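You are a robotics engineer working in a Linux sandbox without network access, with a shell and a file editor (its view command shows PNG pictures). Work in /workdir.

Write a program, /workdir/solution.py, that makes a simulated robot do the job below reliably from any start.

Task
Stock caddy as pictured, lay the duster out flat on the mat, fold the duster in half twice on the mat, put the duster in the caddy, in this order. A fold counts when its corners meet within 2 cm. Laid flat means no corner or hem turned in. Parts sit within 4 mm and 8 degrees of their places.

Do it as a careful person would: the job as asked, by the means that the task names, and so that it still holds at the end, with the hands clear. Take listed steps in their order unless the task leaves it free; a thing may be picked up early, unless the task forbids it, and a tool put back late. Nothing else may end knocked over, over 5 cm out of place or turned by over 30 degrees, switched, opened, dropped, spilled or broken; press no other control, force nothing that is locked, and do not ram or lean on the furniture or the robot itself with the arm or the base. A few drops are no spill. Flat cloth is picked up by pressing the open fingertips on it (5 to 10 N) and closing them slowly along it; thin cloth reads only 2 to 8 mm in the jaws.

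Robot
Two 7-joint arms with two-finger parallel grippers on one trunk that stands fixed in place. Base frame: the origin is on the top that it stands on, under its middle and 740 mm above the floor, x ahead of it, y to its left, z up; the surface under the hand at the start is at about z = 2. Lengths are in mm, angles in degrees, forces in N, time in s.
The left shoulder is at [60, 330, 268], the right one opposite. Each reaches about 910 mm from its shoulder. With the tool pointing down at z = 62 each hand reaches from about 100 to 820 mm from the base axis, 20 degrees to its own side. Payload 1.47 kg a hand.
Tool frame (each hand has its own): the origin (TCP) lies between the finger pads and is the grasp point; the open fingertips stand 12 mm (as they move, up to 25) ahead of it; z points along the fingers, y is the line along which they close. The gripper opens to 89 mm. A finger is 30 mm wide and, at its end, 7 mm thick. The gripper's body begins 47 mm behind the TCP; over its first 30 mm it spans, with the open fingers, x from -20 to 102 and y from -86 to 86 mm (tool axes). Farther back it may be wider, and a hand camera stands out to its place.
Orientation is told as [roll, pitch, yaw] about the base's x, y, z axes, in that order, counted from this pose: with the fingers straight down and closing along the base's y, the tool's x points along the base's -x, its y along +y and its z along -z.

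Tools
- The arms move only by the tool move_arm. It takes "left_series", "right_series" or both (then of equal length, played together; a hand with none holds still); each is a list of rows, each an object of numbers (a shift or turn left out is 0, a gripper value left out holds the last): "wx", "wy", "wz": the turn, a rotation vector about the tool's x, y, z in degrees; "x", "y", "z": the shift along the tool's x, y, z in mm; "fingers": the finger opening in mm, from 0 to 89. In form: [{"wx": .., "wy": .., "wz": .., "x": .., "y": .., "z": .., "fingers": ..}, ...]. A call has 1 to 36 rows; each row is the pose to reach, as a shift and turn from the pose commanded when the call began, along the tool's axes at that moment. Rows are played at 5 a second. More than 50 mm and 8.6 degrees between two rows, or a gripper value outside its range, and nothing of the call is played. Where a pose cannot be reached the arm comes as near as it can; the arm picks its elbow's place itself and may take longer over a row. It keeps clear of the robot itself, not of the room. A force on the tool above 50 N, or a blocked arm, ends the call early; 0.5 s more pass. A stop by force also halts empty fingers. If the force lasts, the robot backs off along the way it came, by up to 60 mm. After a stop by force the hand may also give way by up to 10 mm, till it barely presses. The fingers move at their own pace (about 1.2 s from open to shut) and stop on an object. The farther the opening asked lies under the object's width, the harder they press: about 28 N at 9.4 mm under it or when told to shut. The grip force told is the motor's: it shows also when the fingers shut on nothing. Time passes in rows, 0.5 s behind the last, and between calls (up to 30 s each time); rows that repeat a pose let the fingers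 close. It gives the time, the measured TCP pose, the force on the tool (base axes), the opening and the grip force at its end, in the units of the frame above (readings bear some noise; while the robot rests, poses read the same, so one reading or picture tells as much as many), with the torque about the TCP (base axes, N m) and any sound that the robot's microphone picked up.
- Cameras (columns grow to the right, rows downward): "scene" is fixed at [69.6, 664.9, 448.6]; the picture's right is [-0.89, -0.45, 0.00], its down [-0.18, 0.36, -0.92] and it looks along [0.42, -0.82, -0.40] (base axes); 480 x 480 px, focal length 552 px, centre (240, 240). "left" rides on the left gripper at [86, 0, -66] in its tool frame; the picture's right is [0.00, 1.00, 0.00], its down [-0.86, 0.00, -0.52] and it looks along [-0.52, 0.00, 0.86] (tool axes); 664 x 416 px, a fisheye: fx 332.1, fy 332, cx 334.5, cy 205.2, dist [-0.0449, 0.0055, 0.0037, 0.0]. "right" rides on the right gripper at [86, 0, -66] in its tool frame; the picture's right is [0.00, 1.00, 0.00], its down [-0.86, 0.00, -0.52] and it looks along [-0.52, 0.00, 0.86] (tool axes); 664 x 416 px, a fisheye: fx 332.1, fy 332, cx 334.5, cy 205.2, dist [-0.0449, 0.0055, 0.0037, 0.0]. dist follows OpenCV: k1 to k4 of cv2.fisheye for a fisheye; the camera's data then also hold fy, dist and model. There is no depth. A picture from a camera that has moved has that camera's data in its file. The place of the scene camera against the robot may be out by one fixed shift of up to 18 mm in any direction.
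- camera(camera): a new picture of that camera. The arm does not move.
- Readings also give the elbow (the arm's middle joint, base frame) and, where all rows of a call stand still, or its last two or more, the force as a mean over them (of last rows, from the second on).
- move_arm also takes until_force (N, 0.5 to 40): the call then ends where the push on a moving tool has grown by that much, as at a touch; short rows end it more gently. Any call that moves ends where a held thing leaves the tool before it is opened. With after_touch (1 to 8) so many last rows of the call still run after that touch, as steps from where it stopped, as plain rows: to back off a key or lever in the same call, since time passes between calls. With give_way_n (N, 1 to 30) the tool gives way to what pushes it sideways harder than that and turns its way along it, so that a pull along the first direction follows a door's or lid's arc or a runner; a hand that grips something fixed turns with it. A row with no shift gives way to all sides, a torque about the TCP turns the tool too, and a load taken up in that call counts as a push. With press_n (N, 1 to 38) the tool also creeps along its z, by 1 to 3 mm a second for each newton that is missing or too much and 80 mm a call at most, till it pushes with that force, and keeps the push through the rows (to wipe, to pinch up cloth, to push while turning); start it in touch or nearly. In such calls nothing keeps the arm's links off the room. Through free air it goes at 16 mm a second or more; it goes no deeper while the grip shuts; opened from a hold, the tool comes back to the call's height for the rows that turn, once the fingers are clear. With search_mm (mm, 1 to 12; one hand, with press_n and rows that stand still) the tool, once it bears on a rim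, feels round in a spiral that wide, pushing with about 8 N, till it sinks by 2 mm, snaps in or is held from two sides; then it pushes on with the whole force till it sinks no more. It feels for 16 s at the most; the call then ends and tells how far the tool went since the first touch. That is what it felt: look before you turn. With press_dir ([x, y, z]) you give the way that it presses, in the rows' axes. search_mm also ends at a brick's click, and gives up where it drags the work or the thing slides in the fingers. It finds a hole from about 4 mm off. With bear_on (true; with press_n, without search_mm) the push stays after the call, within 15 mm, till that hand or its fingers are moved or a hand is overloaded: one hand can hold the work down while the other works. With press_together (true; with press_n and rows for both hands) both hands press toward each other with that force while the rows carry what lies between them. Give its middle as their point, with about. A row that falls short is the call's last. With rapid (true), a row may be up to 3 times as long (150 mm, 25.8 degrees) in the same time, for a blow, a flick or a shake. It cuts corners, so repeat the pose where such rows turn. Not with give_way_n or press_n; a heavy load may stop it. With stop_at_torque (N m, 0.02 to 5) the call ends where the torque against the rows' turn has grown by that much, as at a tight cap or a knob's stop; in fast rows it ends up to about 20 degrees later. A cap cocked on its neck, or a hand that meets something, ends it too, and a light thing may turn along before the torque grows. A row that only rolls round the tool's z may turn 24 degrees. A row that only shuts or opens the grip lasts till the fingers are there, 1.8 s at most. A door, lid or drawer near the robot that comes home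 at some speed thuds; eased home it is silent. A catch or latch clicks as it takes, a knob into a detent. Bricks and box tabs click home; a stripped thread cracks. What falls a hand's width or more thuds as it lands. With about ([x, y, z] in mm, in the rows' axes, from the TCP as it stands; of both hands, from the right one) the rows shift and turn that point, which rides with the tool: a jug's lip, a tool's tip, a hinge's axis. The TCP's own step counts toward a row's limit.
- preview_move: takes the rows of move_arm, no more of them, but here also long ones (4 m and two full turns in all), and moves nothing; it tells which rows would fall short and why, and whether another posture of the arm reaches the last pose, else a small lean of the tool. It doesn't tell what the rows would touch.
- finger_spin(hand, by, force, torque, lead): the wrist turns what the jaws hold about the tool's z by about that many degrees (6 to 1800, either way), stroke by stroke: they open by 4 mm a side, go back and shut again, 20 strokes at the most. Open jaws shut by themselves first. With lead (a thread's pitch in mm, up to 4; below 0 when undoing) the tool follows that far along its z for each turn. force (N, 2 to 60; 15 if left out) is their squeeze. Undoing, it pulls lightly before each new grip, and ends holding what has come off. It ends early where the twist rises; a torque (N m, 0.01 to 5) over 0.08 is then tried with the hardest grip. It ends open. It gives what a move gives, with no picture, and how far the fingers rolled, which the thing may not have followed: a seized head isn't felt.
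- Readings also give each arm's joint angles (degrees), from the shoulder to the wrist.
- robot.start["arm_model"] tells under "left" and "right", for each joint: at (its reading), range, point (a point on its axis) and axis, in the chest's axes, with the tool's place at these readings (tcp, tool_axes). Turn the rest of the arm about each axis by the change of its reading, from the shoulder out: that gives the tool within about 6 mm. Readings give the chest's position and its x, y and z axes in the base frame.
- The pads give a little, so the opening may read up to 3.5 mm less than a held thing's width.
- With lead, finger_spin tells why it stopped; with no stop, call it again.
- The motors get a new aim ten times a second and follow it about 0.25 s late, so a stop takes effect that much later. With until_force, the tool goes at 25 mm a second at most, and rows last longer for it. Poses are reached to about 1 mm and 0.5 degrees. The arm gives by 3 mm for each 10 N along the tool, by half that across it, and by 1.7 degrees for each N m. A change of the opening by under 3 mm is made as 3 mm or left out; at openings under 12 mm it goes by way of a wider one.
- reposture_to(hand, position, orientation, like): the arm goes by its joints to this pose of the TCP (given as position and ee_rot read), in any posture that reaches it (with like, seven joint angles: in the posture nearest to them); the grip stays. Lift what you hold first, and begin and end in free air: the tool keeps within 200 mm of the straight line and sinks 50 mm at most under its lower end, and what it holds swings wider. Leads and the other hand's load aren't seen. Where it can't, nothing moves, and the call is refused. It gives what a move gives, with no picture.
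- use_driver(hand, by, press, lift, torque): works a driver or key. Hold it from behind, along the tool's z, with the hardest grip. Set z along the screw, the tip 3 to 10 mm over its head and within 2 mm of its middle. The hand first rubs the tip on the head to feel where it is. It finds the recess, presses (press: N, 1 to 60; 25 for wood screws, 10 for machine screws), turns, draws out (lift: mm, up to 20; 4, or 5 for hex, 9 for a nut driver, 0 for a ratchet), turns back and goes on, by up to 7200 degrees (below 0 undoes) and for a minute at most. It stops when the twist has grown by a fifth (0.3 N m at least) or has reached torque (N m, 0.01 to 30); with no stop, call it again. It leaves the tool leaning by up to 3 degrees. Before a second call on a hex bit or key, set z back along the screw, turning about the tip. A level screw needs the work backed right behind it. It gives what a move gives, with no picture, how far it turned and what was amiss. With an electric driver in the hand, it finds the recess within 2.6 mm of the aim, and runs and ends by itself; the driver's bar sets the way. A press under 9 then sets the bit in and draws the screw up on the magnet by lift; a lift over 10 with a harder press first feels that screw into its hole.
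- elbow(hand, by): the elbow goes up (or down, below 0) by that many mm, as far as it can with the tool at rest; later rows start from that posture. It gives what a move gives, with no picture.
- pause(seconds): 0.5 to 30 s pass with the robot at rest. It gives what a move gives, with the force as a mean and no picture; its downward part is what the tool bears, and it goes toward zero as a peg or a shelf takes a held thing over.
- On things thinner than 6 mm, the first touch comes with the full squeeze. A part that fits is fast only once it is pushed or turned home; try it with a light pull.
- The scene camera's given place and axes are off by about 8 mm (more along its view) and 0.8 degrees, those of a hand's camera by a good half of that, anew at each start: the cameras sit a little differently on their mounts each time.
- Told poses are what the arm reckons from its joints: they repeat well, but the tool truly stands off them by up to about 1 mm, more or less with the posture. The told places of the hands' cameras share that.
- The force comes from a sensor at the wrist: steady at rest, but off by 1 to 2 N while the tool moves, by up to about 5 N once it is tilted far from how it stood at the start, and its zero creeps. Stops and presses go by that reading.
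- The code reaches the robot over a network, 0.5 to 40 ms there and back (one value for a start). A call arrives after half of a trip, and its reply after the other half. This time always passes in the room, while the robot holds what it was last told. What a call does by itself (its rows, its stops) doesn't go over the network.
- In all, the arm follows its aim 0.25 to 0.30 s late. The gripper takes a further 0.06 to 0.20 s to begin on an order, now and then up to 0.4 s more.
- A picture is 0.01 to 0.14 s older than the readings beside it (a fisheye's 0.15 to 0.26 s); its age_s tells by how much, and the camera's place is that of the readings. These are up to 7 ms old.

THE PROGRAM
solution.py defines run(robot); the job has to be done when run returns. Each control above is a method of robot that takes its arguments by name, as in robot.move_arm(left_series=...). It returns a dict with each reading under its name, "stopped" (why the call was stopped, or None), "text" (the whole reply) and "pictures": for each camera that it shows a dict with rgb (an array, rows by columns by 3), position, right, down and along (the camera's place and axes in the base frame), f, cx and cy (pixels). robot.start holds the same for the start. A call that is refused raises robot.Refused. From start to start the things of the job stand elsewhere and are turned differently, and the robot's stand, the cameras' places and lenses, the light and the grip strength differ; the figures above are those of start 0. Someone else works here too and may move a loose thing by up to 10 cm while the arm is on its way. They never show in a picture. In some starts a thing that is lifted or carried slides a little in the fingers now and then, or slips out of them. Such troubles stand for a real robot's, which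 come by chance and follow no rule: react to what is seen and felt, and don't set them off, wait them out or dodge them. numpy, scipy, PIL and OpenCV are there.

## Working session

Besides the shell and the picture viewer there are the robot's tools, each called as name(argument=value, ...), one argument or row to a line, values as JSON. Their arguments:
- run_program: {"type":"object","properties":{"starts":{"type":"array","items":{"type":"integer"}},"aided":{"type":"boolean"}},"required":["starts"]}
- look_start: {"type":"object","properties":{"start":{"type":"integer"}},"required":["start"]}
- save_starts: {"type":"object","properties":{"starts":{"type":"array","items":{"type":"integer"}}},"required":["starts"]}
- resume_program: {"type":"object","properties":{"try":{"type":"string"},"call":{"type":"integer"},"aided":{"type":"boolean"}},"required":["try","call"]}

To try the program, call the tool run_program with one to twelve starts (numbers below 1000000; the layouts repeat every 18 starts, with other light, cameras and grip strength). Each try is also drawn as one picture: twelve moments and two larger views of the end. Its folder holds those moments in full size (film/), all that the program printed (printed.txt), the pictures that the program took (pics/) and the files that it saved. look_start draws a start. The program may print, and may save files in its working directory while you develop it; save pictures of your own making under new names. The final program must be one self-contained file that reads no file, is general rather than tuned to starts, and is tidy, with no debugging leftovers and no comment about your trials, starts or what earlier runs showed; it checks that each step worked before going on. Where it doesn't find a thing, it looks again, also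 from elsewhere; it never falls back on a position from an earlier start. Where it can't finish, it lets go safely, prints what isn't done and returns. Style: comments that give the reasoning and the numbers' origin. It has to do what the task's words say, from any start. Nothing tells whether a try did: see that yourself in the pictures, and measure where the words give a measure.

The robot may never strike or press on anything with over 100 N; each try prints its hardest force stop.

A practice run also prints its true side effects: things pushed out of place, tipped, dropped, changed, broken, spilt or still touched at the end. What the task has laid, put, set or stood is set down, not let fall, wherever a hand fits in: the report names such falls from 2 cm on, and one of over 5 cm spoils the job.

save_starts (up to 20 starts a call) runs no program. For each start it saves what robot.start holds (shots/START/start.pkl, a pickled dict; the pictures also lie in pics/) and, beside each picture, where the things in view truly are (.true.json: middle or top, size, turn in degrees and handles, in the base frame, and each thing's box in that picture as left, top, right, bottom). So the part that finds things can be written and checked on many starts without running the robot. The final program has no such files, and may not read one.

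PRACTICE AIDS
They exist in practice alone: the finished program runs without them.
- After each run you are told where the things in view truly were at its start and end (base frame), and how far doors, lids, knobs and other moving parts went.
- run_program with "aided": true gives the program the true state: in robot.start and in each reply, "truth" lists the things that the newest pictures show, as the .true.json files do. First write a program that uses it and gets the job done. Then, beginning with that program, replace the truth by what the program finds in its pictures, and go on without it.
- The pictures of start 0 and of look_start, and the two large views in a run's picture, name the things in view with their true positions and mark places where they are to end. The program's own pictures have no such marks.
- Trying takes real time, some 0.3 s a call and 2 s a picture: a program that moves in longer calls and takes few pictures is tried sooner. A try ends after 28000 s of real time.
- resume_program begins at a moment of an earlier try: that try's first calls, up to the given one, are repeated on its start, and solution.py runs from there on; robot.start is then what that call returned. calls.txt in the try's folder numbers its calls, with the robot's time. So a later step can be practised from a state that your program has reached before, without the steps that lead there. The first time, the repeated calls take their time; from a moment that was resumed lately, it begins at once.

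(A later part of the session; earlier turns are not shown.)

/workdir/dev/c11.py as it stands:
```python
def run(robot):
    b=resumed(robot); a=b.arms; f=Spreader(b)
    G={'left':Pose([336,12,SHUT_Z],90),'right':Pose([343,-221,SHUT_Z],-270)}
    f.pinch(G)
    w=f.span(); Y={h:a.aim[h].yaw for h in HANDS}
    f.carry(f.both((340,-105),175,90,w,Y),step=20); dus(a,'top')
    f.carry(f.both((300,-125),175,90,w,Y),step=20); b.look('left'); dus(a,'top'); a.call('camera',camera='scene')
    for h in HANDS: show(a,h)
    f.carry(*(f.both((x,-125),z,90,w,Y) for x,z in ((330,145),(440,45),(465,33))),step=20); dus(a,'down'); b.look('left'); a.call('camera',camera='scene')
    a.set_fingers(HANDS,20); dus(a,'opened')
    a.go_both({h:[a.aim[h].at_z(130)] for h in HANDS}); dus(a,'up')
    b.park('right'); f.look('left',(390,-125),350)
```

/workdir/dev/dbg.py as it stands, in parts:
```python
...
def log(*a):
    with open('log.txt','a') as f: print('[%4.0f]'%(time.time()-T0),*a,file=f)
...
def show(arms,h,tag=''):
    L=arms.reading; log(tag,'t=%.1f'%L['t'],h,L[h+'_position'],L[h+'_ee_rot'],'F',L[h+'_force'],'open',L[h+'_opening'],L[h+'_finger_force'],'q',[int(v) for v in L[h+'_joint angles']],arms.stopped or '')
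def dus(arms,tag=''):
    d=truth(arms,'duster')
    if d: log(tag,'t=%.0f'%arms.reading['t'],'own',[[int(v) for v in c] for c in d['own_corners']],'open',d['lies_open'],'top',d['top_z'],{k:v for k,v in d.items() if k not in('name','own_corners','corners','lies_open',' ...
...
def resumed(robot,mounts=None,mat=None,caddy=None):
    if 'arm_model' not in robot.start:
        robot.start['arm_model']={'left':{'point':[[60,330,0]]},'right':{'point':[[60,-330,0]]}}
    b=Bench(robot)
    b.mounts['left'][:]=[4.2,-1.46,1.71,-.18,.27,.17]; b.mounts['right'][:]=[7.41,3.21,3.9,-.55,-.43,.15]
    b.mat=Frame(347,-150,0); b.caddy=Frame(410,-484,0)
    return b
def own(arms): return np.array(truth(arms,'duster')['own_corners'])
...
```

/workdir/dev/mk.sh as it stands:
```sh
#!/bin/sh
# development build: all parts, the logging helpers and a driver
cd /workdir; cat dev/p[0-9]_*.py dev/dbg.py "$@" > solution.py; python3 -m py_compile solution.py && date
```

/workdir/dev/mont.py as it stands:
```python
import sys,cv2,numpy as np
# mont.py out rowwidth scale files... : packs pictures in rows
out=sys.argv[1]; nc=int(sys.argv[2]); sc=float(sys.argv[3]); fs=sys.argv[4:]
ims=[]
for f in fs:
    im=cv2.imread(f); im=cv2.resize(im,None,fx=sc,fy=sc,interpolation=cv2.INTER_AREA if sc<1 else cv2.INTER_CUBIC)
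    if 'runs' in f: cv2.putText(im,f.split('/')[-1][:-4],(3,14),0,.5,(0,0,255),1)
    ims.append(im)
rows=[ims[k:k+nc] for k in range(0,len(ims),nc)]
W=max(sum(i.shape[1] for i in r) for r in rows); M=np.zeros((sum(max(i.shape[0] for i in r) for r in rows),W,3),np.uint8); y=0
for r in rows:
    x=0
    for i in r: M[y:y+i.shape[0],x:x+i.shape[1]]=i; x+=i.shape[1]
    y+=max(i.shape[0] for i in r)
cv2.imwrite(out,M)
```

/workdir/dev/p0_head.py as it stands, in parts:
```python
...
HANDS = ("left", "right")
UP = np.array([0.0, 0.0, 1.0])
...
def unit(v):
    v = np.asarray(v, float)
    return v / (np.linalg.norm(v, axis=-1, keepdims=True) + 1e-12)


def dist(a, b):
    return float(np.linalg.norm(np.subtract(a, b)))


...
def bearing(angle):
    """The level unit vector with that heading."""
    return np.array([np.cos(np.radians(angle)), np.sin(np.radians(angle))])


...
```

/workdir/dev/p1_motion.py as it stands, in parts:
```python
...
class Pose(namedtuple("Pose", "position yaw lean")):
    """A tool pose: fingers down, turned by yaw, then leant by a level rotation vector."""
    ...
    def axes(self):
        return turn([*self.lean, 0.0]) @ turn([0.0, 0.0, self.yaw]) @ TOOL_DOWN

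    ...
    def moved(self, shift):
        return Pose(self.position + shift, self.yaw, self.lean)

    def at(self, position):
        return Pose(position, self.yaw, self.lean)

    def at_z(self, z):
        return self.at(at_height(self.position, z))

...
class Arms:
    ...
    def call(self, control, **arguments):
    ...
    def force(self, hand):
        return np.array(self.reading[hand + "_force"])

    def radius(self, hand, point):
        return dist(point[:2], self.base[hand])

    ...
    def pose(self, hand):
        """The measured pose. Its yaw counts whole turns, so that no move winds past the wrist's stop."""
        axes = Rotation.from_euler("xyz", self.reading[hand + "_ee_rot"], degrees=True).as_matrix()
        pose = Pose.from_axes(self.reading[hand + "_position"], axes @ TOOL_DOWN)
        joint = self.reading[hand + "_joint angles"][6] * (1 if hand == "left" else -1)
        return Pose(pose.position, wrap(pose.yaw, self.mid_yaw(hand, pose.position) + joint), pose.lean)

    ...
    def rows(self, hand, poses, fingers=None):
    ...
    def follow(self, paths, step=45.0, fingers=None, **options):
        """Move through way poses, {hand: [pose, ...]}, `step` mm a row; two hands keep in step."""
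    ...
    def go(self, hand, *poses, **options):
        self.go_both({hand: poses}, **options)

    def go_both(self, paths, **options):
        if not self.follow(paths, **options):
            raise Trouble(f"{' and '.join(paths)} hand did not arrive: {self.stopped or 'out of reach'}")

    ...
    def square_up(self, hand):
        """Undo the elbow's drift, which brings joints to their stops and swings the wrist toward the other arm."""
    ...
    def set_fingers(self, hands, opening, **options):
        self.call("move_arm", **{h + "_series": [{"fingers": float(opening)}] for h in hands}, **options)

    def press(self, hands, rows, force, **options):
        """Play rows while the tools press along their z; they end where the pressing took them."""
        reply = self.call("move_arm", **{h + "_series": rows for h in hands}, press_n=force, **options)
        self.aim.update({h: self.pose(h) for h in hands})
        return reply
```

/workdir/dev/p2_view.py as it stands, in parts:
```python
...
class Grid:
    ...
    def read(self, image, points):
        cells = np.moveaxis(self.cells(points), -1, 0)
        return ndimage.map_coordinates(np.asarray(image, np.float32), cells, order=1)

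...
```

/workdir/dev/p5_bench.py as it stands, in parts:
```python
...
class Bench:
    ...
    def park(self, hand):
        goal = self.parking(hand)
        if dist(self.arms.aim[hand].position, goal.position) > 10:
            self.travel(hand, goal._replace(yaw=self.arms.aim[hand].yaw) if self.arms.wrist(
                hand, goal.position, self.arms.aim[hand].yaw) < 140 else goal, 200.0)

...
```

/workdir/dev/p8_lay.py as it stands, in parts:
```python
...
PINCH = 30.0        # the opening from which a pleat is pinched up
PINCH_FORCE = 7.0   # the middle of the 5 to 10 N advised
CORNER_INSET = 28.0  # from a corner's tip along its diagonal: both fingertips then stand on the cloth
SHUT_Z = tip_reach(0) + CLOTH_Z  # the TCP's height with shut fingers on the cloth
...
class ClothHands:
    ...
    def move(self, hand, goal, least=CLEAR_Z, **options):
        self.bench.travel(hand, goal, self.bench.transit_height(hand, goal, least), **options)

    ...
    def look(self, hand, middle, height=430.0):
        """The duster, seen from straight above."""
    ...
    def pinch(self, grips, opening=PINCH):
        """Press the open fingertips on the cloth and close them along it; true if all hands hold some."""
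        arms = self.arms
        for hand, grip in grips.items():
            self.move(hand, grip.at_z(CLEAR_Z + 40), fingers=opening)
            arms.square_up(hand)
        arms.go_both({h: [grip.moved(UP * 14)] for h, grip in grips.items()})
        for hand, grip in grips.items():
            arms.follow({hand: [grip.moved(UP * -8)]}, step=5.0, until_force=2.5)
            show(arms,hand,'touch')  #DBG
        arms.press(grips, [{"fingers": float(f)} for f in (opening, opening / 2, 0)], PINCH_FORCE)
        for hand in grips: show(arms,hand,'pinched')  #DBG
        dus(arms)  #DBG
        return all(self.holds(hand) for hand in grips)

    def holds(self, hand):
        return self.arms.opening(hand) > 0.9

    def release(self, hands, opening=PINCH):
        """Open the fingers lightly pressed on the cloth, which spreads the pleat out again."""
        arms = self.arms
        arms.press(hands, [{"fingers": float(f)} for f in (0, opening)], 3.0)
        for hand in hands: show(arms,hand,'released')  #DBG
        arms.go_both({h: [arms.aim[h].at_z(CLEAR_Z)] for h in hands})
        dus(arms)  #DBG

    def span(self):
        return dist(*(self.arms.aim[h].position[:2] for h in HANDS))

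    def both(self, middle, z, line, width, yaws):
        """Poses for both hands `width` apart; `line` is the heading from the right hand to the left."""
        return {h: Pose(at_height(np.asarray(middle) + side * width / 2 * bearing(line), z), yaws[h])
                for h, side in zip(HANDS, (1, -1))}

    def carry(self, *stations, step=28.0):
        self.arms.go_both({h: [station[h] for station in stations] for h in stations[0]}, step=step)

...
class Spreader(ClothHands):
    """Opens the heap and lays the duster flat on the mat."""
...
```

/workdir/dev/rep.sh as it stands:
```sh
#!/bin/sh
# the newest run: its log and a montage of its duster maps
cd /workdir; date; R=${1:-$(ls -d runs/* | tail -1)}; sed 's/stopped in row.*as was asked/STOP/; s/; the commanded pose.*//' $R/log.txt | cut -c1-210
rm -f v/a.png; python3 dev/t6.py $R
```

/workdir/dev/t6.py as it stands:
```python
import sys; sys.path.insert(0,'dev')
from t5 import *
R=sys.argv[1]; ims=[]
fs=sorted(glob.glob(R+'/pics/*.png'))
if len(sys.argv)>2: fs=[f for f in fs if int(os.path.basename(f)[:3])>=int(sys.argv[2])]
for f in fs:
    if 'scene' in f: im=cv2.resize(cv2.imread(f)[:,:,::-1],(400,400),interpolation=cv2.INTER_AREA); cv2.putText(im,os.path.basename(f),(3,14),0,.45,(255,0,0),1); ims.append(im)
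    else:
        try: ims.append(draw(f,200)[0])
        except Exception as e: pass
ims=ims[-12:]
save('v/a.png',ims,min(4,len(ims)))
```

```bash
cd /workdir; python3 - <<'E'
p='dev/p8_lay.py'; s=open(p).read()
old=s[s.index("        arms.go_both({h: [grip.moved(UP * 14)]"):s.index("    def holds(self, hand):")]
new='''        arms.go_both({h: [grip.moved(UP * 12)] for h, grip in grips.items()})
        arms.call("pause", seconds=0.5)
        idle = {h: arms.torque(h) for h in grips}
        for hand, grip in grips.items():
            arms.follow({hand: [grip.moved(UP * -8)]}, step=5.0, until_force=2.5)
        self.level(idle, opening)
        # The tiny shifts make these timed rows, of 3 mm each, where plain ones would close at full speed.
        closing = [*np.arange(opening - 3, 11, -3.0), 6.0, 0.0, 0.0, 0.0]
        t=arms.reading['t']  #DBG
        arms.press({h: [{"fingers": float(f), "z": 0.01 * k} for k, f in enumerate(closing)] for h in grips}, PINCH_FORCE)
        for hand in grips: show(arms,hand,'pinched %.1fs'%(arms.reading['t']-t))  #DBG
        dus(arms)  #DBG
        return all(self.holds(hand) for hand in grips)

    def level(self, idle, opening):
        """Tilt the pressing hands till both fingertips bear: a third of a degree lifts one of them off."""
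        arms = self.arms
        tilts = dict.fromkeys(idle, 0.0)
        for _ in range(5):
            arms.press({h: [{"wx": tilt}] * 3 for h, tilt in tilts.items()}, PINCH_FORCE)
            # The load's lever, as a share of the way from the middle to a fingertip.
            uneven = {h: (arms.torque(h) - idle[h]) @ arms.aim[h].axes[:, 0] * 1000 / PINCH_FORCE / (opening / 2 + 3)
                      for h in idle}
            log('level',{h:round(u,2) for h,u in uneven.items()},[arms.force(h)[2] for h in idle])  #DBG
            tilts = {h: float(0.4 * share) if abs(share) > 0.45 else 0.0 for h, share in uneven.items()}
            if not any(tilts.values()):
                break

'''
s=s.replace(old,new)
s=s.replace('''arms.press(hands, [{"fingers": float(f)} for f in (0, opening)], 3.0)''','''arms.press(dict.fromkeys(hands, [{"fingers": float(f)} for f in (0, opening)]), 3.0)''')
s=s.replace("PINCH_FORCE = 7.0   # the middle of the 5 to 10 N advised","PINCH_FORCE = 8.0   # within the 5 to 10 N advised")
open(p,'w').write(s)
p='dev/p1_motion.py'; s=open(p).read()
s=s.replace('''    def press(self, hands, rows, force, **options):
        """Play rows while the tools press along their z; they end where the pressing took them."""
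        reply = self.call("move_arm", **{h + "_series": rows for h in hands}, press_n=force, **options)
        self.aim.update({h: self.pose(h) for h in hands})''','''    def press(self, rows, force, **options):
        """Play rows, {hand: [row, ...]}, while the tools press along their z; they end where that took them."""
        reply = self.call("move_arm", **{h + "_series": rows[h] for h in rows}, press_n=force, **options)
        self.aim.update({h: self.pose(h) for h in rows})''')
s=s.replace('''    def radius(self, hand, point):''','''    def torque(self, hand):
        return np.array(self.reading[hand + "_ft_torque"])

    def radius(self, hand, point):''')
open(p,'w').write(s)
E
grep -n "\.press(" dev/p*.py dev/dbg.py; sed -i 's/if ims/if ims/; s/^save(.v\/a.png.,ims,min(4,len(ims)))/if ims: save("v\/a.png",ims,min(4,len(ims)))/' dev/t6.py; sed -i 's/    f.pinch(G)/    if not f.pinch(G): return/' dev/c11.py; dev/mk.sh dev/c11.py
```

```text
dev/p6_stock.py:177:            reply = arms.press(["right"], [{"z": 0.0}] * 3, 8.0, search_mm=4.0)
dev/p8_lay.py:80:        arms.press({h: [{"fingers": float(f), "z": 0.01 * k} for k, f in enumerate(closing)] for h in grips}, PINCH_FORCE)
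dev/p8_lay.py:90:            arms.press({h: [{"wx": tilt}] * 3 for h, tilt in tilts.items()}, PINCH_FORCE)
dev/p8_lay.py:105:        arms.press(dict.fromkeys(hands, [{"fingers": float(f)} for f in (0, opening)]), 3.0)
dev/dbg.py:29:    a.press(hands,[{'fingers':float(f)} for f in (rows or [opening,opening*.75,opening*.5,opening*.25,0,0])],force)
dev/dbg.py:45:    a.press(list(poses),[{'fingers':float(f)} for f in (rows or [opening,opening*.5,0,0])],force)
dev/dbg.py:89:        a.press([h],[{}]*8,press); show(a,h,'ironed'); dus(a)
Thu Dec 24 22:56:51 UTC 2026
```

resume_program(
  try="026_start0",
  call=199,
  aided=true,
)

```text
start 0: the program ran to its end; ended at 395 s after 12 calls; force stops 0; side effects: duster is still touched; picture: runs/030_start0/film.png
truly, at the start (base frame, mm): screen spray middle [449.0, 274.0, 58.0], turned 85.0 degrees; swab tube middle [626.0, 182.0, 45.0], turned -84.0 degrees; air blower middle [498.0, 130.0, 54.0], turned -149.0 degrees; keyboard brush middle [426.0, 58.0, 48.0], turned -137.0 degrees; putty pot middle [402.0, 115.0, 30.0], turned 148.0 degrees; duster middle [184.0, 205.0, 17.0], its own corners [[280.0, 258.0, 1.0], [250.0, 203.0, 29.0], [96.0, 129.0, 1.0], [108.0, 250.0, 17.0]], 25% lying open; mat top [347.0, -150.0, 2.0], turned -90.0 degrees; caddy top [288.0, -475.0, 4.0], turned -90.0 degrees; leaflet middle [643.0, -158.0, 133.0], turned -89.0 degrees
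truly, at the end (base frame, mm): duster middle [347.0, -100.0, 4.0], its own corners [[472.0, -242.0, 3.0], [446.0, 19.0, 17.0], [232.0, 45.0, 1.0], [225.0, -232.0, 2.0]], 88% lying open; caddy top [284.0, -483.0, 4.0], turned -90.0 degrees; caddy middle [313.0, -483.0, 15.0], turned -90.0 degrees; leaflet middle [643.0, -158.0, 133.0], turned -89.0 degrees
```

```bash
cd /workdir; dev/rep.sh; R=$(ls -d runs/* | tail -1); python3 dev/mont.py v/b.png 3 0.8 $R/pics/*.png
```

```text
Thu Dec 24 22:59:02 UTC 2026
[  25] level {'left': -0.69, 'right': -0.63} [8.8, 8.1]
[  28] level {'left': -0.76, 'right': -0.35} [8.4, 5.9]
[  32] level {'left': 0.42, 'right': -0.56} [8.2, 8.0]
[  35] level {'left': 0.49, 'right': -0.28} [8.3, 7.6]
[  38] level {'left': 0.56, 'right': -0.49} [8.1, 8.1]
[  55] pinched 5.0s t=395.2 left [337.6, 9.7, 27.8] [0.1, 0.0, 89.9] F [-0.5, 0.0, 7.7] open 2.1 26.2 q [36, 13, 12, 138, -5, 28, -36] 
[  55] pinched 5.0s t=395.2 right [343.7, -220.7, 27.5] [0.1, -0.2, 90.1] F [-0.1, 0.2, 7.8] open 0.0 19.1 q [11, -4, 10, 162, 2, 21, 109] 
[  55]  t=395 own [[472, -242, 3], [446, 19, 17], [232, 45, 1], [225, -232, 2]] open 0.88 top 17.0 [ WARN:0@0.014] global loadsave.cpp:275 findDecoder imread_('runs/030_start0/pics/*.png'): can't open/read file: check file path/integrity
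Traceback (most recent call last):
  File "/workdir/dev/mont.py", line 6, in <module>
    im=cv2.imread(f); im=cv2.resize(im,None,fx=sc,fy=sc,interpolation=cv2.INTER_AREA if sc<1 else cv2.INTER_CUBIC)
                         ~~~~~~~~~~^^^^^^^^^^^^^^^^^^^^^^^^^^^^^^^^^^^^^^^^^^^^^^^^^^^^^^^^^^^^^^^^^^^^^^^^^^^^^^^
cv2.error: OpenCV(4.12.0) /io/opencv/modules/imgproc/src/resize.cpp:4208: error: (-215:Assertion failed) !ssize.empty() in function 'resize'
```

```bash
cd /workdir; sed -i 's/    if not f.pinch(G): return/    if not f.pinch(G,45): b.look("left","right"); return/' dev/c11.py; dev/mk.sh dev/c11.py
```

```text
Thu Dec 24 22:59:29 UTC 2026
```

resume_program(
  try="026_start0",
  call=199,
  aided=true,
)

```text
start 0: the program crashed; ended at 401 s after 12 calls; force stops 0; side effects: duster is still touched; picture: runs/031_start0/film.png
truly, at the start (base frame, mm): screen spray middle [449.0, 274.0, 58.0], turned 85.0 degrees; swab tube middle [626.0, 182.0, 45.0], turned -84.0 degrees; air blower middle [498.0, 130.0, 54.0], turned -149.0 degrees; keyboard brush middle [426.0, 58.0, 48.0], turned -137.0 degrees; putty pot middle [402.0, 115.0, 30.0], turned 148.0 degrees; duster middle [184.0, 205.0, 17.0], its own corners [[280.0, 258.0, 1.0], [250.0, 203.0, 29.0], [96.0, 129.0, 1.0], [108.0, 250.0, 17.0]], 25% lying open; mat top [347.0, -150.0, 2.0], turned -90.0 degrees; caddy top [288.0, -475.0, 4.0], turned -90.0 degrees; leaflet middle [643.0, -158.0, 133.0], turned -89.0 degrees
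truly, at the end (base frame, mm): duster middle [341.0, -104.0, 12.0], its own corners [[446.0, -252.0, 3.0], [445.0, 10.0, 18.0], [220.0, 35.0, 2.0], [237.0, -240.0, 2.0]], 82% lying open; caddy top [284.0, -483.0, 4.0], turned -90.0 degrees; caddy middle [313.0, -483.0, 15.0], turned -90.0 degrees; leaflet middle [643.0, -158.0, 133.0], turned -89.0 degrees
Traceback (most recent call last):
  File "solution.py", line 1360, in run
    f.carry(f.both((340,-105),175,90,w,Y),step=20); dus(a,'top')
    ~~~~~~~^^^^^^^^^^^^^^^^^^^^^^^^^^^^^^^^^^^^^^^
  File "solution.py", line 1206, in carry
    self.arms.go_both({h: [station[h] for station in stations] for h in stations[0]}, step=step)
    ~~~~~~~~~~~~~~~~~^^^^^^^^^^^^^^^^^^^^^^^^^^^^^^^^^^^^^^^^^^^^^^^^^^^^^^^^^^^^^^^^^^^^^^^^^^^
  File "solution.py", line 253, in go_both
    raise Trouble(f"{' and '.join(paths)} hand did not arrive: {self.stopped or 'out of reach'}")
<run_path>.Trouble: left and right hand did not arrive: stopped in row 3 (left hand): the held thing left the tool; the commanded pose is now the measured one
```

```bash
cd /workdir; dev/rep.sh; R=$(ls -d runs/* | tail -1); python3 dev/mont.py v/b.png 3 0.8 $R/pics/*.png
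```

```text
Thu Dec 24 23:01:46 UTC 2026
[  23] level {'left': -0.49, 'right': -0.44} [9.0, 7.8]
[  27] level {'left': -0.59, 'right': -0.54} [8.6, 8.4]
[  31] level {'left': 0.2, 'right': -0.59} [6.8, 8.2]
[  34] level {'left': -0.15, 'right': -0.1} [8.5, 8.0]
[  72] pinched 11.2s t=400.4 left [337.4, 10.0, 28.7] [0.3, -0.1, 90.1] F [-0.7, 0.5, 8.1] open 7.6 6.3 q [36, 13, 12, 138, -5, 28, -36] 
[  72] pinched 11.2s t=400.4 right [343.2, -221.0, 27.8] [0.3, -0.1, 90.1] F [0.8, 0.4, 5.4] open 2.3 25.9 q [11, -4, 10, 162, 2, 22, 108] 
[  72]  t=400 own [[466, -239, 4], [440, 22, 17], [221, 40, 1], [229, -235, 2]] open 0.86 top 21.0 [ WARN:0@0.010] global loadsave.cpp:275 findDecoder imread_('runs/031_start0/pics/*.png'): can't open/read file: check file path/integrity
Traceback (most recent call last):
  File "/workdir/dev/mont.py", line 6, in <module>
    im=cv2.imread(f); im=cv2.resize(im,None,fx=sc,fy=sc,interpolation=cv2.INTER_AREA if sc<1 else cv2.INTER_CUBIC)
                         ~~~~~~~~~~^^^^^^^^^^^^^^^^^^^^^^^^^^^^^^^^^^^^^^^^^^^^^^^^^^^^^^^^^^^^^^^^^^^^^^^^^^^^^^^
cv2.error: OpenCV(4.12.0) /io/opencv/modules/imgproc/src/resize.cpp:4208: error: (-215:Assertion failed) !ssize.empty() in function 'resize'
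```

```bash
cd /workdir; tail -3 runs/031_start0/calls.txt; cat > dev/c13.py <<'E'
def run(robot):
    b=resumed(robot); a=b.arms; f=Spreader(b)
    for k in range(2):
        a.press({h:[{'fingers':0.0}] for h in HANDS},8)
        for h in HANDS: show(a,h,'more')
    w=f.span(); Y={h:a.aim[h].yaw for h in HANDS}
    try: f.carry(f.both((340,-105),175,90,w,Y),step=20); dus(a,'top')
    except Trouble as e:
        log(e)
        for h in HANDS: show(a,h)
    f.carry(f.both((300,-125),175,90,w,Y),step=20); b.look('left'); dus(a,'top'); a.call('camera',camera='scene')
    for h in HANDS: show(a,h)
    f.carry(*(f.both((x,-125),z,90,w,Y) for x,z in ((330,145),(440,45),(465,33))),step=20); dus(a,'down'); b.look('left'); a.call('camera',camera='scene')
    a.set_fingers(HANDS,20); dus(a,'opened')
    a.go_both({h:[a.aim[h].at_z(130)] for h in HANDS}); dus(a,'up')
    b.park('right'); f.look('left',(390,-125),350)
E
dev/mk.sh dev/c13.py
```

```text
209 389.2 s move_arm
210 400.4 s move_arm
211 401.3 s move_arm
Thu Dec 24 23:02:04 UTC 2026
```

resume_program(
  try="031_start0",
  call=210,
  aided=true,
)

```text
start 0: the program ran to its end; ended at 419 s after 17 calls; force stops 0; side effects: none; picture: runs/032_start0/film.png
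truly, at the start (base frame, mm): screen spray middle [449.0, 274.0, 58.0], turned 85.0 degrees; swab tube middle [626.0, 182.0, 45.0], turned -84.0 degrees; air blower middle [498.0, 130.0, 54.0], turned -149.0 degrees; keyboard brush middle [426.0, 58.0, 48.0], turned -137.0 degrees; putty pot middle [402.0, 115.0, 30.0], turned 148.0 degrees; duster middle [184.0, 205.0, 17.0], its own corners [[280.0, 258.0, 1.0], [250.0, 203.0, 29.0], [96.0, 129.0, 1.0], [108.0, 250.0, 17.0]], 25% lying open; mat top [347.0, -150.0, 2.0], turned -90.0 degrees; caddy top [288.0, -475.0, 4.0], turned -90.0 degrees; leaflet middle [643.0, -158.0, 133.0], turned -89.0 degrees
truly, at the end (base frame, mm): screen spray middle [410.0, -394.0, 62.0], turned 60.0 degrees; swab tube middle [410.0, -439.0, 49.0], turned -114.0 degrees; air blower middle [409.0, -488.0, 58.0], turned -157.0 degrees; keyboard brush middle [410.0, -536.0, 52.0], turned -167.0 degrees; putty pot middle [410.0, -576.0, 34.0], turned 118.0 degrees; duster middle [372.0, -170.0, 12.0], its own corners [[366.0, -287.0, 15.0], [424.0, -110.0, 17.0], [221.0, -105.0, 2.0], [355.0, -270.0, 2.0]], 46% lying open; mat top [347.0, -150.0, 2.0], turned -90.0 degrees; caddy top [284.0, -483.0, 4.0], turned -90.0 degrees; leaflet middle [643.0, -158.0, 133.0], turned -89.0 degrees; caddy middle [313.0, -483.0, 15.0], turned -90.0 degrees; black plug middle [339.0, -779.0, 6.0], turned -90.0 degrees
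```

```bash
cd /workdir; dev/rep.sh; R=$(ls -d runs/* | tail -1); python3 dev/mont.py v/b.png 3 0.8 $R/pics/*.png
```

```text
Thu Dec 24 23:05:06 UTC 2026
[  76] more t=401.1 left [337.4, 10.0, 28.4] [0.3, -0.1, 90.1] F [-0.7, 0.4, 8.4] open 7.6 6.0 q [36, 13, 12, 138, -5, 28, -36] 
[  76] more t=401.1 right [343.0, -221.1, 27.7] [0.3, -0.1, 90.1] F [1.2, 0.5, 5.0] open 2.3 26.4 q [11, -4, 10, 162, 2, 22, 108] 
[  79] more t=401.8 left [337.4, 10.0, 28.4] [0.3, -0.1, 90.1] F [-0.8, 0.2, 8.2] open 7.6 6.5 q [36, 13, 12, 138, -5, 28, -36] 
[  79] more t=401.8 right [343.0, -221.2, 27.7] [0.3, -0.1, 90.1] F [0.7, 0.3, 3.8] open 2.3 25.6 q [11, -4, 10, 162, 2, 22, 108] 
[  84] left and right hand did not arrive: stopped in row 3 (left hand): the held thing left the tool
[  84]  t=402.9 left [336.7, 12.5, 74.3] [0.2, 0.1, 90.1] F [0.1, 0.3, -0.4] open 0.0 16.9 q [35, 6, 13, 138, -2, 35, -39] stopped in row 3 (left hand): the held thing left the tool
[  84]  t=402.9 right [339.9, -221.6, 75.0] [0.5, 0.0, 90.1] F [-0.6, 0.0, -0.3] open 2.3 26.3 q [12, -15, 10, 161, 5, 34, 107] stopped in row 3 (left hand): the held thing left the tool
[  97] top t=406 own [[258, -263, 41], [423, -110, 17], [216, -30, 2], [264, -261, 36]] open 0.46 top 162.0 
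[  98]  t=405.7 left [299.8, -9.4, 175.2] [0.2, 0.1, 90.1] F [0.2, 0.0, -0.7] open 0.0 17.5 q [37, -6, 16, 133, 2, 53, -37] 
[  98]  t=405.7 right [300.0, -240.5, 174.8] [0.3, -0.1, 90.1] F [-0.2, -0.1, 0.4] open 2.3 26.2 q [12, -42, 7, 160, 6, 61, 105] 
[ 111] down t=409 own [[367, -287, 16], [424, -110, 18], [221, -105, 2], [357, -270, 4]] open 0.45 top 37.0 
[ 120] opened t=411 own [[366, -287, 15], [424, -110, 17], [221, -105, 2], [355, -270, 2]] open 0.46 top 39.0 
[ 124] up t=412 own [[366, -287, 15], [424, -110, 17], [221, -105, 2], [355, -270, 2]] open 0.46 top 39.0 
[ 132] LOOK area 0.45 t=419 own [[366, -287, 15], [424, -110, 17], [221, -105, 2], [355, -270, 2]] open 0.46 top 39.0 
[ 132] [(array([ 365., -286.]), 78, 2.2), (array([ 480., -250.]), 85, 0.7), (array([323., -40.]), 124, 3.3), (array([ 224., -106.]), 88, 0.3)]
```

```bash
cd /workdir; cat > dev/c14.py <<'E'
def run(robot):
    b=resumed(robot); a=b.arms; f=Spreader(b)
    b.look('left','right'); a.call('camera',camera='scene')
    a.go_both({h:[a.aim[h].moved(UP*4)] for h in HANDS})
    for h in HANDS: show(a,h)
    b.look('left'); 
    a.follow({h:[a.aim[h].moved(UP*10)] for h in HANDS})
    for h in HANDS: show(a,h)
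    b.look('left'); a.call('camera',camera='scene')
E
dev/mk.sh dev/c14.py
```

```text
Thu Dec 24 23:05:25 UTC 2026
```

resume_program(
  try="031_start0",
  call=210,
  aided=true,
)

```text
start 0: the program ran to its end; ended at 405 s after 11 calls; force stops 0; side effects: duster is still touched; picture: runs/033_start0/film.png
truly, at the start (base frame, mm): screen spray middle [449.0, 274.0, 58.0], turned 85.0 degrees; swab tube middle [626.0, 182.0, 45.0], turned -84.0 degrees; air blower middle [498.0, 130.0, 54.0], turned -149.0 degrees; keyboard brush middle [426.0, 58.0, 48.0], turned -137.0 degrees; putty pot middle [402.0, 115.0, 30.0], turned 148.0 degrees; duster middle [184.0, 205.0, 17.0], its own corners [[280.0, 258.0, 1.0], [250.0, 203.0, 29.0], [96.0, 129.0, 1.0], [108.0, 250.0, 17.0]], 25% lying open; mat top [347.0, -150.0, 2.0], turned -90.0 degrees; caddy top [288.0, -475.0, 4.0], turned -90.0 degrees; leaflet middle [643.0, -158.0, 133.0], turned -89.0 degrees
truly, at the end (base frame, mm): duster middle [344.0, -98.0, 5.0], its own corners [[462.0, -242.0, 4.0], [444.0, 20.0, 18.0], [228.0, 45.0, 1.0], [223.0, -231.0, 2.0]], 87% lying open; mat top [347.0, -150.0, 2.0], turned -90.0 degrees; caddy top [284.0, -483.0, 4.0], turned -90.0 degrees; caddy middle [313.0, -483.0, 15.0], turned -90.0 degrees; leaflet middle [643.0, -158.0, 133.0], turned -89.0 degrees
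```

```bash
cd /workdir; dev/rep.sh; R=$(ls -d runs/* | tail -1); python3 dev/mont.py v/b.png 3 0.8 $R/pics/*.png
```

```text
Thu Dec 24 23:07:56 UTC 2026
[  54]  t=402.5 left [336.8, 11.1, 29.2] [0.2, -0.1, 90.1] F [-0.4, -0.3, 4.3] open 6.3 4.9 q [36, 13, 12, 138, -5, 28, -36] 
[  54]  t=402.5 right [341.4, -221.8, 28.3] [0.5, 0.0, 90.1] F [0.0, -0.3, 1.3] open 2.3 25.3 q [11, -4, 10, 162, 2, 22, 108] 
[  63]  t=404.3 left [336.4, 12.3, 38.0] [0.3, -0.2, 90.2] F [0.5, 0.3, -0.1] open 2.1 26.2 q [36, 11, 12, 138, -4, 30, -37] 
[  63]  t=404.3 right [341.6, -221.7, 38.0] [0.4, -0.1, 90.1] F [0.1, 0.2, 0.4] open 2.3 25.9 q [11, -7, 10, 162, 3, 24, 108] 
```

View /workdir/v/b.png

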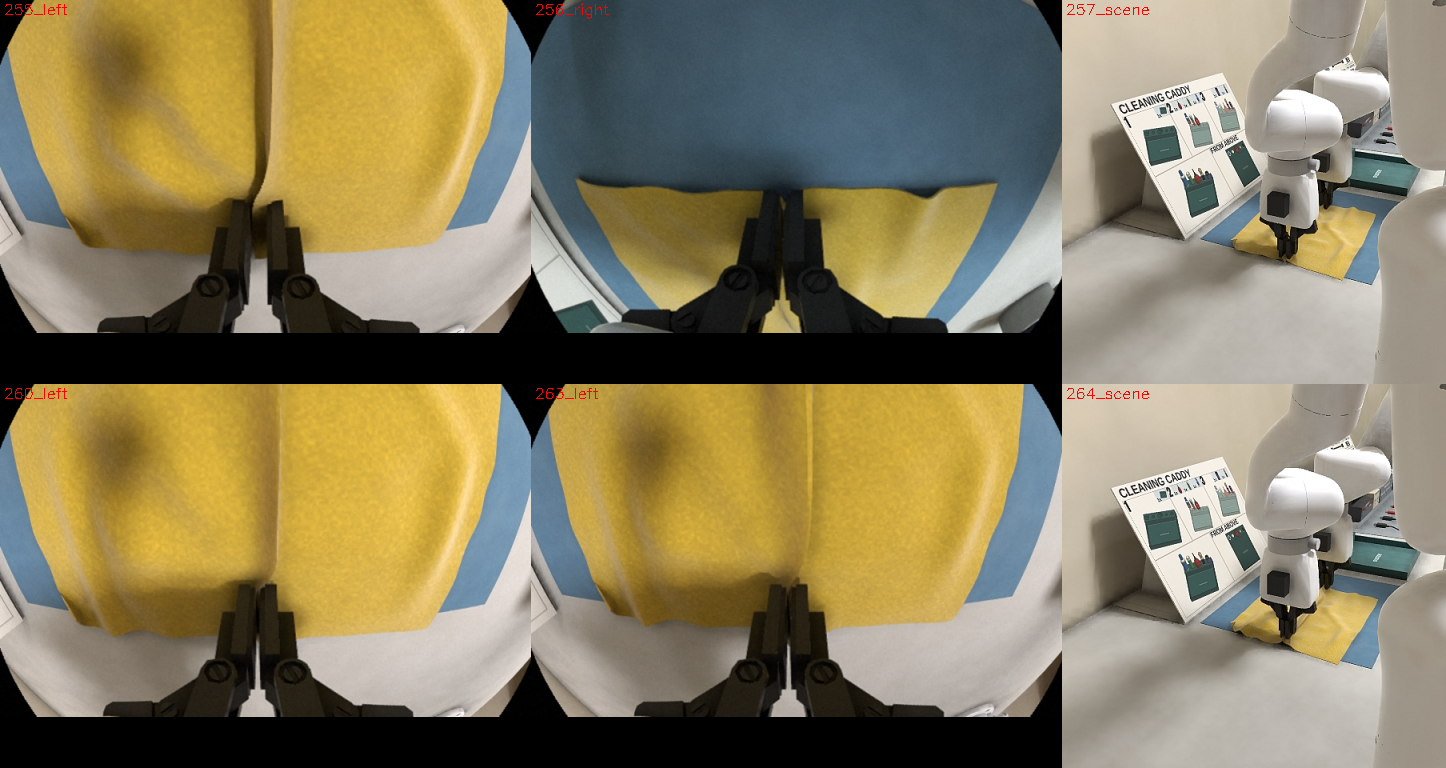

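```bash
cd /workdir; tail -2 runs/033_start0/calls.txt; python3 - <<'E'
p='dev/p8_lay.py'; s=open(p).read()
s=s.replace('''        for hand in grips: show(arms,hand,'pinched %.1fs'%(arms.reading['t']-t))  #DBG
''','''        for hand in grips: show(arms,hand,'pinched %.1fs'%(arms.reading['t']-t))  #DBG
        # Friction under the fingertips can stall them short of the pleat; they shut once the push is off.
        arms.follow({h: [arms.aim[h].moved(UP * z) for z in (2, 4, 5, 5, 5)] for h in grips}, fingers=0)
        for hand in grips: show(arms,hand,'eased')  #DBG
''')
open(p,'w').write(s)
p='dev/c13.py'; s=open(p).read()
s=s.replace("for k in range(2):","for k in range(0):")
open(p,'w').write(s)
E
dev/mk.sh dev/c13.py
```

```text
220 405.4 s camera
221 405.4 s camera
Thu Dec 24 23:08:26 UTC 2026
```

resume_program(
  try="033_start0",
  call=218,
  aided=true,
)

```text
start 0: the program ran to its end; ended at 422 s after 15 calls; force stops 0; side effects: none; picture: runs/034_start0/film.png
truly, at the start (base frame, mm): screen spray middle [449.0, 274.0, 58.0], turned 85.0 degrees; swab tube middle [626.0, 182.0, 45.0], turned -84.0 degrees; air blower middle [498.0, 130.0, 54.0], turned -149.0 degrees; keyboard brush middle [426.0, 58.0, 48.0], turned -137.0 degrees; putty pot middle [402.0, 115.0, 30.0], turned 148.0 degrees; duster middle [184.0, 205.0, 17.0], its own corners [[280.0, 258.0, 1.0], [250.0, 203.0, 29.0], [96.0, 129.0, 1.0], [108.0, 250.0, 17.0]], 25% lying open; mat top [347.0, -150.0, 2.0], turned -90.0 degrees; caddy top [288.0, -475.0, 4.0], turned -90.0 degrees; leaflet middle [643.0, -158.0, 133.0], turned -89.0 degrees
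truly, at the end (base frame, mm): screen spray middle [410.0, -394.0, 62.0], turned 60.0 degrees; swab tube middle [410.0, -439.0, 49.0], turned -114.0 degrees; air blower middle [409.0, -488.0, 58.0], turned -157.0 degrees; keyboard brush middle [410.0, -536.0, 52.0], turned -167.0 degrees; putty pot middle [410.0, -576.0, 34.0], turned 118.0 degrees; duster middle [407.0, -118.0, 4.0], its own corners [[348.0, -266.0, 7.0], [350.0, -4.0, 2.0], [356.0, 28.0, 2.0], [342.0, -246.0, 2.0]], 52% lying open; mat top [347.0, -150.0, 2.0], turned -90.0 degrees; caddy top [284.0, -483.0, 4.0], turned -90.0 degrees; leaflet middle [643.0, -158.0, 133.0], turned -89.0 degrees; caddy middle [313.0, -483.0, 15.0], turned -90.0 degrees; black plug middle [339.0, -779.0, 6.0], turned -90.0 degrees
```

```bash
cd /workdir; dev/rep.sh; R=$(ls -d runs/* | tail -1); python3 dev/mont.py v/b.png 3 0.8 $(ls $R/pics/*.png | tail -5)
```

```text
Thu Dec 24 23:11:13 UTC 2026
[  66] top t=406 own [[336, -248, 30], [344, 17, 23], [332, 46, 36], [336, -228, 27]] open 0.08 top 163.0 
[  75] top t=408 own [[304, -268, 31], [317, -4, 24], [306, 25, 36], [304, -248, 28]] open 0.1 top 163.0 
[  77]  t=408.4 left [300.3, -8.3, 174.9] [0.1, 0.0, 90.2] F [0.4, 0.6, -0.4] open 2.1 25.6 q [37, -6, 17, 133, 2, 53, -37] 
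[  77]  t=408.4 right [300.1, -241.7, 175.6] [0.0, 0.4, 90.1] F [0.1, 0.1, 0.5] open 2.3 26.5 q [12, -42, 7, 160, 5, 61, 105] 
[  93] down t=412 own [[348, -266, 7], [350, -4, 2], [357, 29, 2], [342, -246, 2]] open 0.5 top 21.0 
[ 104] opened t=414 own [[348, -266, 7], [350, -4, 2], [356, 28, 2], [342, -246, 2]] open 0.51 top 17.0 
[ 108] up t=415 own [[348, -266, 7], [350, -4, 2], [356, 28, 2], [342, -246, 2]] open 0.52 top 15.0 
[ 116] LOOK area 0.51 t=422 own [[348, -266, 7], [350, -4, 2], [356, 28, 2], [342, -246, 2]] open 0.52 top 15.0 
[ 116] [(array([ 350., -263.]), 96, 1.2), (array([ 478., -254.]), 88, 0.5), (array([477.,  16.]), 91, 0.5), (array([363.,  24.]), 122, 3.6)]
```

View /workdir/v/b.png

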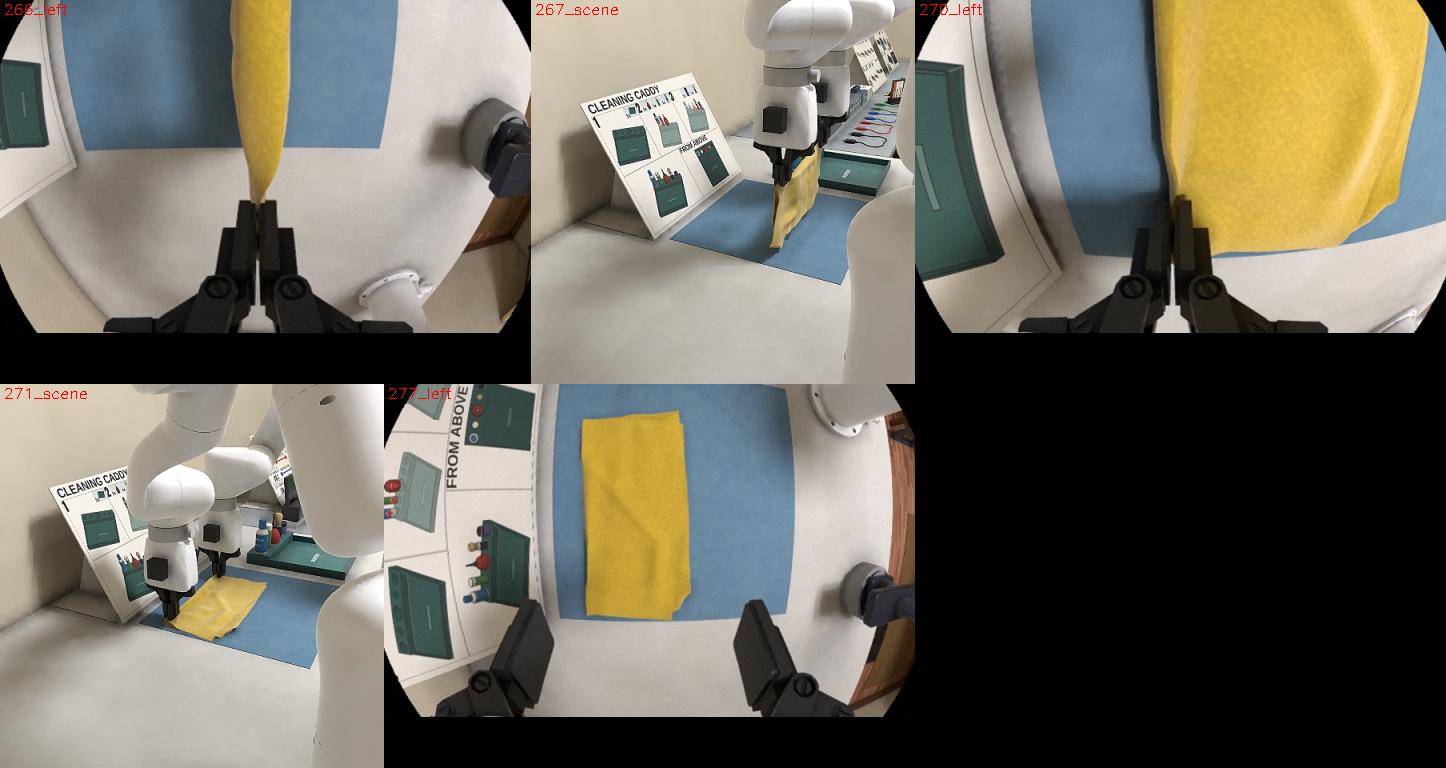

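```bash
cd /workdir; cat > dev/c13.py <<'E'
def tilted(f,mid,z,w,Y,ang,lean=True):
    P=f.both(mid,z,90,w*np.cos(np.radians(ang)),Y)
    return {h:Pose(P[h].position+UP*s*w/2*np.sin(np.radians(ang)),Y[h]) for h,s in zip(HANDS,(1,-1))}
def off(a,tag):
    o=own(a); log(tag,'A-B',o[0]-o[3],'D-C',o[1]-o[2],'mid y',o[:,1].mean())
def run(robot):
    b=resumed(robot); a=b.arms; f=Spreader(b)
    w=f.span(); Y={h:a.aim[h].yaw for h in HANDS}
    f.carry(f.both((320,-115),200,90,w,Y),step=25); off(a,'top')
    for ang in (15,-15,25,-25,-8):
        f.carry(tilted(f,(320,-115),220,w,Y,ang),step=25); off(a,'tilt %d'%ang)
        f.carry(tilted(f,(320,-115),220,w,Y,0),step=25); off(a,'level')
    f.carry(*(f.both((x,-125),z,90,w,Y) for x,z in ((300,175),(330,145),(440,45),(465,33))),step=20); off(a,'down')
    a.set_fingers(HANDS,20)
    a.go_both({h:[a.aim[h].at_z(130)] for h in HANDS}); dus(a,'up')
    b.park('right'); f.look('left',(390,-125),350)
E
dev/mk.sh dev/c13.py
```

```text
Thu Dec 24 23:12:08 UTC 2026
```

resume_program(
  try="033_start0",
  call=218,
  aided=true,
)

```text
start 0: the program ran to its end; ended at 430 s after 18 calls; force stops 0; side effects: none; picture: runs/035_start0/film.png
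truly, at the start (base frame, mm): screen spray middle [449.0, 274.0, 58.0], turned 85.0 degrees; swab tube middle [626.0, 182.0, 45.0], turned -84.0 degrees; air blower middle [498.0, 130.0, 54.0], turned -149.0 degrees; keyboard brush middle [426.0, 58.0, 48.0], turned -137.0 degrees; putty pot middle [402.0, 115.0, 30.0], turned 148.0 degrees; duster middle [184.0, 205.0, 17.0], its own corners [[280.0, 258.0, 1.0], [250.0, 203.0, 29.0], [96.0, 129.0, 1.0], [108.0, 250.0, 17.0]], 25% lying open; mat top [347.0, -150.0, 2.0], turned -90.0 degrees; caddy top [288.0, -475.0, 4.0], turned -90.0 degrees; leaflet middle [643.0, -158.0, 133.0], turned -89.0 degrees
truly, at the end (base frame, mm): screen spray middle [410.0, -394.0, 62.0], turned 60.0 degrees; swab tube middle [410.0, -439.0, 49.0], turned -114.0 degrees; air blower middle [409.0, -488.0, 58.0], turned -157.0 degrees; keyboard brush middle [410.0, -536.0, 52.0], turned -167.0 degrees; putty pot middle [410.0, -576.0, 34.0], turned 118.0 degrees; duster middle [407.0, -121.0, 4.0], its own corners [[348.0, -269.0, 7.0], [349.0, -7.0, 2.0], [357.0, 26.0, 2.0], [343.0, -248.0, 3.0]], 52% lying open; mat top [347.0, -150.0, 2.0], turned -90.0 degrees; caddy top [284.0, -483.0, 4.0], turned -90.0 degrees; leaflet middle [643.0, -158.0, 133.0], turned -89.0 degrees; caddy middle [313.0, -483.0, 15.0], turned -90.0 degrees; black plug middle [339.0, -779.0, 6.0], turned -90.0 degrees
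```

```bash
cd /workdir; dev/rep.sh
```

```text
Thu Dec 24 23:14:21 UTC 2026
[  13] top A-B [ -1. -20.   3.] D-C [ 12. -29. -12.] mid y -113.25
[  18] tilt 15 A-B [ -2. -20.  -5.] D-C [ 32. -30. -23.] mid y -87.0
[  22] level A-B [ -1. -20.   3.] D-C [ 12. -29. -12.] mid y -113.75
[  25] tilt -15 A-B [ 12. -24.   9.] D-C [ 15. -32.  -4.] mid y -141.0
[  29] level A-B [  1. -22.   2.] D-C [ 12. -31. -13.] mid y -113.75
[  33] tilt 25 A-B [ -3. -24.  -7.] D-C [ 64. -27. -22.] mid y -76.25
[  38] level A-B [  6. -21.   3.] D-C [ 16. -31. -14.] mid y -113.5
[  42] tilt -25 A-B [ 47. -31.  10.] D-C [ 17. -31.   3.] mid y -151.5
[  46] level A-B [ 10. -21.   3.] D-C [ 17. -31. -15.] mid y -113.5
[  49] tilt -8 A-B [ 12. -21.   6.] D-C [ 17. -31.  -8.] mid y -128.0
[  51] level A-B [  6. -22.   3.] D-C [ 20. -31. -15.] mid y -113.75
[  66] down A-B [  6. -21.   4.] D-C [ -9. -33.   0.] mid y -124.5
[  72] up t=422 own [[348, -269, 7], [349, -7, 2], [357, 26, 2], [343, -248, 3]] open 0.52 top 16.0 
[  81] LOOK area 0.51 t=430 own [[348, -269, 7], [349, -7, 2], [357, 26, 2], [343, -248, 3]] open 0.52 top 16.0 
[  81] [(array([ 350., -267.]), 96, 1.0), (array([ 478., -257.]), 89, 0.4), (array([478.,  14.]), 86, 0.9), (array([364.,  22.]), 126, 4.0)]
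```

```bash
cd /workdir; cat > dev/c15.py <<'E'
def run(robot):
    b=resumed(robot); a=b.arms; f=Spreader(b); h='left'
    u=bearing(42); tip=np.array([471.,24])
    g=Pose([*(tip-55*u),SHUT_Z+3],132)
    f.move(h,g,least=90,fingers=0); a.square_up(h)
    def tipz(tag): o=own(a); log(tag,'t %.1f'%a.reading['t'],'D',o[1],'|DC| %.0f |DA| %.0f'%(dist(o[1,:2],o[2,:2]),dist(o[1,:2],o[0,:2])),a.reading['left_position'],a.reading['left_force'])
    for k,(F,T) in enumerate(((5,0.5),(5,12),(25,3))):
        o=own(a); tip=o[2,:2]+272*unit(o[1,:2]+[0,8]-o[2,:2])
        a.go(h,g.at([*(tip-50*u),SHUT_Z+3])); tipz('before')
        a.go(h,g.at([*(tip-12*u),SHUT_Z+3]),step=10); tipz('swept')
        a.press({h:[{}]*3},F,bear_on=True); a.call('pause',seconds=T); tipz('ironed %s %s'%(F,T))
        a.go(h,a.aim[h].at_z(60)); tipz('up')
        a.call('pause',seconds=2); tipz('later')
        a.go(h,g.at([*(tip-50*u),60]))
    b.park('right'); f.look('left',(390,-60),250)
E
dev/mk.sh dev/c15.py
```

```text
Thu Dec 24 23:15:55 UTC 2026
```

resume_program(
  try="026_start0",
  call=199,
  aided=true,
)

```text
start 0: the program crashed; ended at 410 s after 20 calls; force stops 0; side effects: none; picture: runs/036_start0/film.png
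truly, at the start (base frame, mm): screen spray middle [449.0, 274.0, 58.0], turned 85.0 degrees; swab tube middle [626.0, 182.0, 45.0], turned -84.0 degrees; air blower middle [498.0, 130.0, 54.0], turned -149.0 degrees; keyboard brush middle [426.0, 58.0, 48.0], turned -137.0 degrees; putty pot middle [402.0, 115.0, 30.0], turned 148.0 degrees; duster middle [184.0, 205.0, 17.0], its own corners [[280.0, 258.0, 1.0], [250.0, 203.0, 29.0], [96.0, 129.0, 1.0], [108.0, 250.0, 17.0]], 25% lying open; mat top [347.0, -150.0, 2.0], turned -90.0 degrees; caddy top [288.0, -475.0, 4.0], turned -90.0 degrees; leaflet middle [643.0, -158.0, 133.0], turned -89.0 degrees
truly, at the end (base frame, mm): screen spray middle [410.0, -394.0, 62.0], turned 60.0 degrees; swab tube middle [410.0, -439.0, 49.0], turned -114.0 degrees; air blower middle [409.0, -488.0, 58.0], turned -157.0 degrees; keyboard brush middle [410.0, -536.0, 52.0], turned -167.0 degrees; putty pot middle [410.0, -576.0, 34.0], turned 118.0 degrees; duster middle [341.0, -101.0, 3.0], its own corners [[477.0, -242.0, 4.0], [469.0, 25.0, 17.0], [201.0, 38.0, 2.0], [210.0, -236.0, 2.0]], 97% lying open; mat top [347.0, -150.0, 2.0], turned -90.0 degrees; caddy top [284.0, -483.0, 4.0], turned -90.0 degrees; leaflet middle [643.0, -158.0, 133.0], turned -89.0 degrees; caddy middle [313.0, -483.0, 15.0], turned -90.0 degrees
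Traceback (most recent call last):
  File "solution.py", line 1369, in run
    a.go(h,a.aim[h].at_z(60)); tipz('up')
    ~~~~^^^^^^^^^^^^^^^^^^^^^
  File "solution.py", line 249, in go
    self.go_both({hand: poses}, **options)
    ~~~~~~~~~~~~^^^^^^^^^^^^^^^^^^^^^^^^^^
  File "solution.py", line 253, in go_both
    raise Trouble(f"{' and '.join(paths)} hand did not arrive: {self.stopped or 'out of reach'}")
<run_path>.Trouble: left hand did not arrive: out of reach
```

```bash
cd /workdir; dev/rep.sh
```

```text
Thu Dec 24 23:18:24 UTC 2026
[   7] before t 375.1 D [457.  17.  17.] |DC| 258 |DA| 260 [434.4, -9.0, 31.1] [-0.1, 0.4, -0.3]
[  11] swept t 376.5 D [472.  28.  15.] |DC| 272 |DA| 270 [463.0, 16.7, 31.4] [0.3, -0.2, 0.0]
[  17] ironed 5 0.5 t 378.6 D [476.  30.   5.] |DC| 276 |DA| 272 [463.4, 16.2, 27.6] [-0.7, 1.6, 5.6]
[  20] up t 379.5 D [468.  26.  17.] |DC| 268 |DA| 268 [462.9, 16.5, 56.4] [0.3, -0.3, -0.3]
[  22] later t 382.0 D [468.  26.  17.] |DC| 268 |DA| 268 [462.5, 16.1, 56.7] [0.8, 0.2, -0.2]
[  24] before t 383.5 D [468.  26.  17.] |DC| 268 |DA| 268 [434.4, 0.2, 29.1] [-0.3, -0.3, 0.9]
[  28] swept t 384.9 D [475.  31.   7.] |DC| 275 |DA| 273 [462.6, 26.1, 29.8] [0.3, -0.3, 0.0]
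[  68] ironed 5 12 t 398.5 D [477.  31.   3.] |DC| 277 |DA| 273 [463.6, 25.4, 27.6] [-0.8, 0.7, 5.1]
[  70] up t 399.4 D [469.  26.  17.] |DC| 269 |DA| 268 [462.3, 25.7, 57.5] [0.8, 0.0, -0.2]
[  73] later t 401.9 D [469.  26.  17.] |DC| 269 |DA| 268 [462.3, 25.7, 57.3] [0.9, 0.2, -0.2]
[  76] before t 403.6 D [468.  26.  17.] |DC| 268 |DA| 268 [434.3, 0.4, 29.0] [0.2, 0.0, -0.2]
[  81] swept t 404.9 D [476.  31.   6.] |DC| 276 |DA| 273 [463.0, 25.9, 29.2] [0.5, -0.1, -0.4]
[  96] ironed 25 3 t 409.6 D [479.  29.   3.] |DC| 278 |DA| 271 [465.5, 24.0, 27.5] [-7.0, 5.4, 25.9]
```

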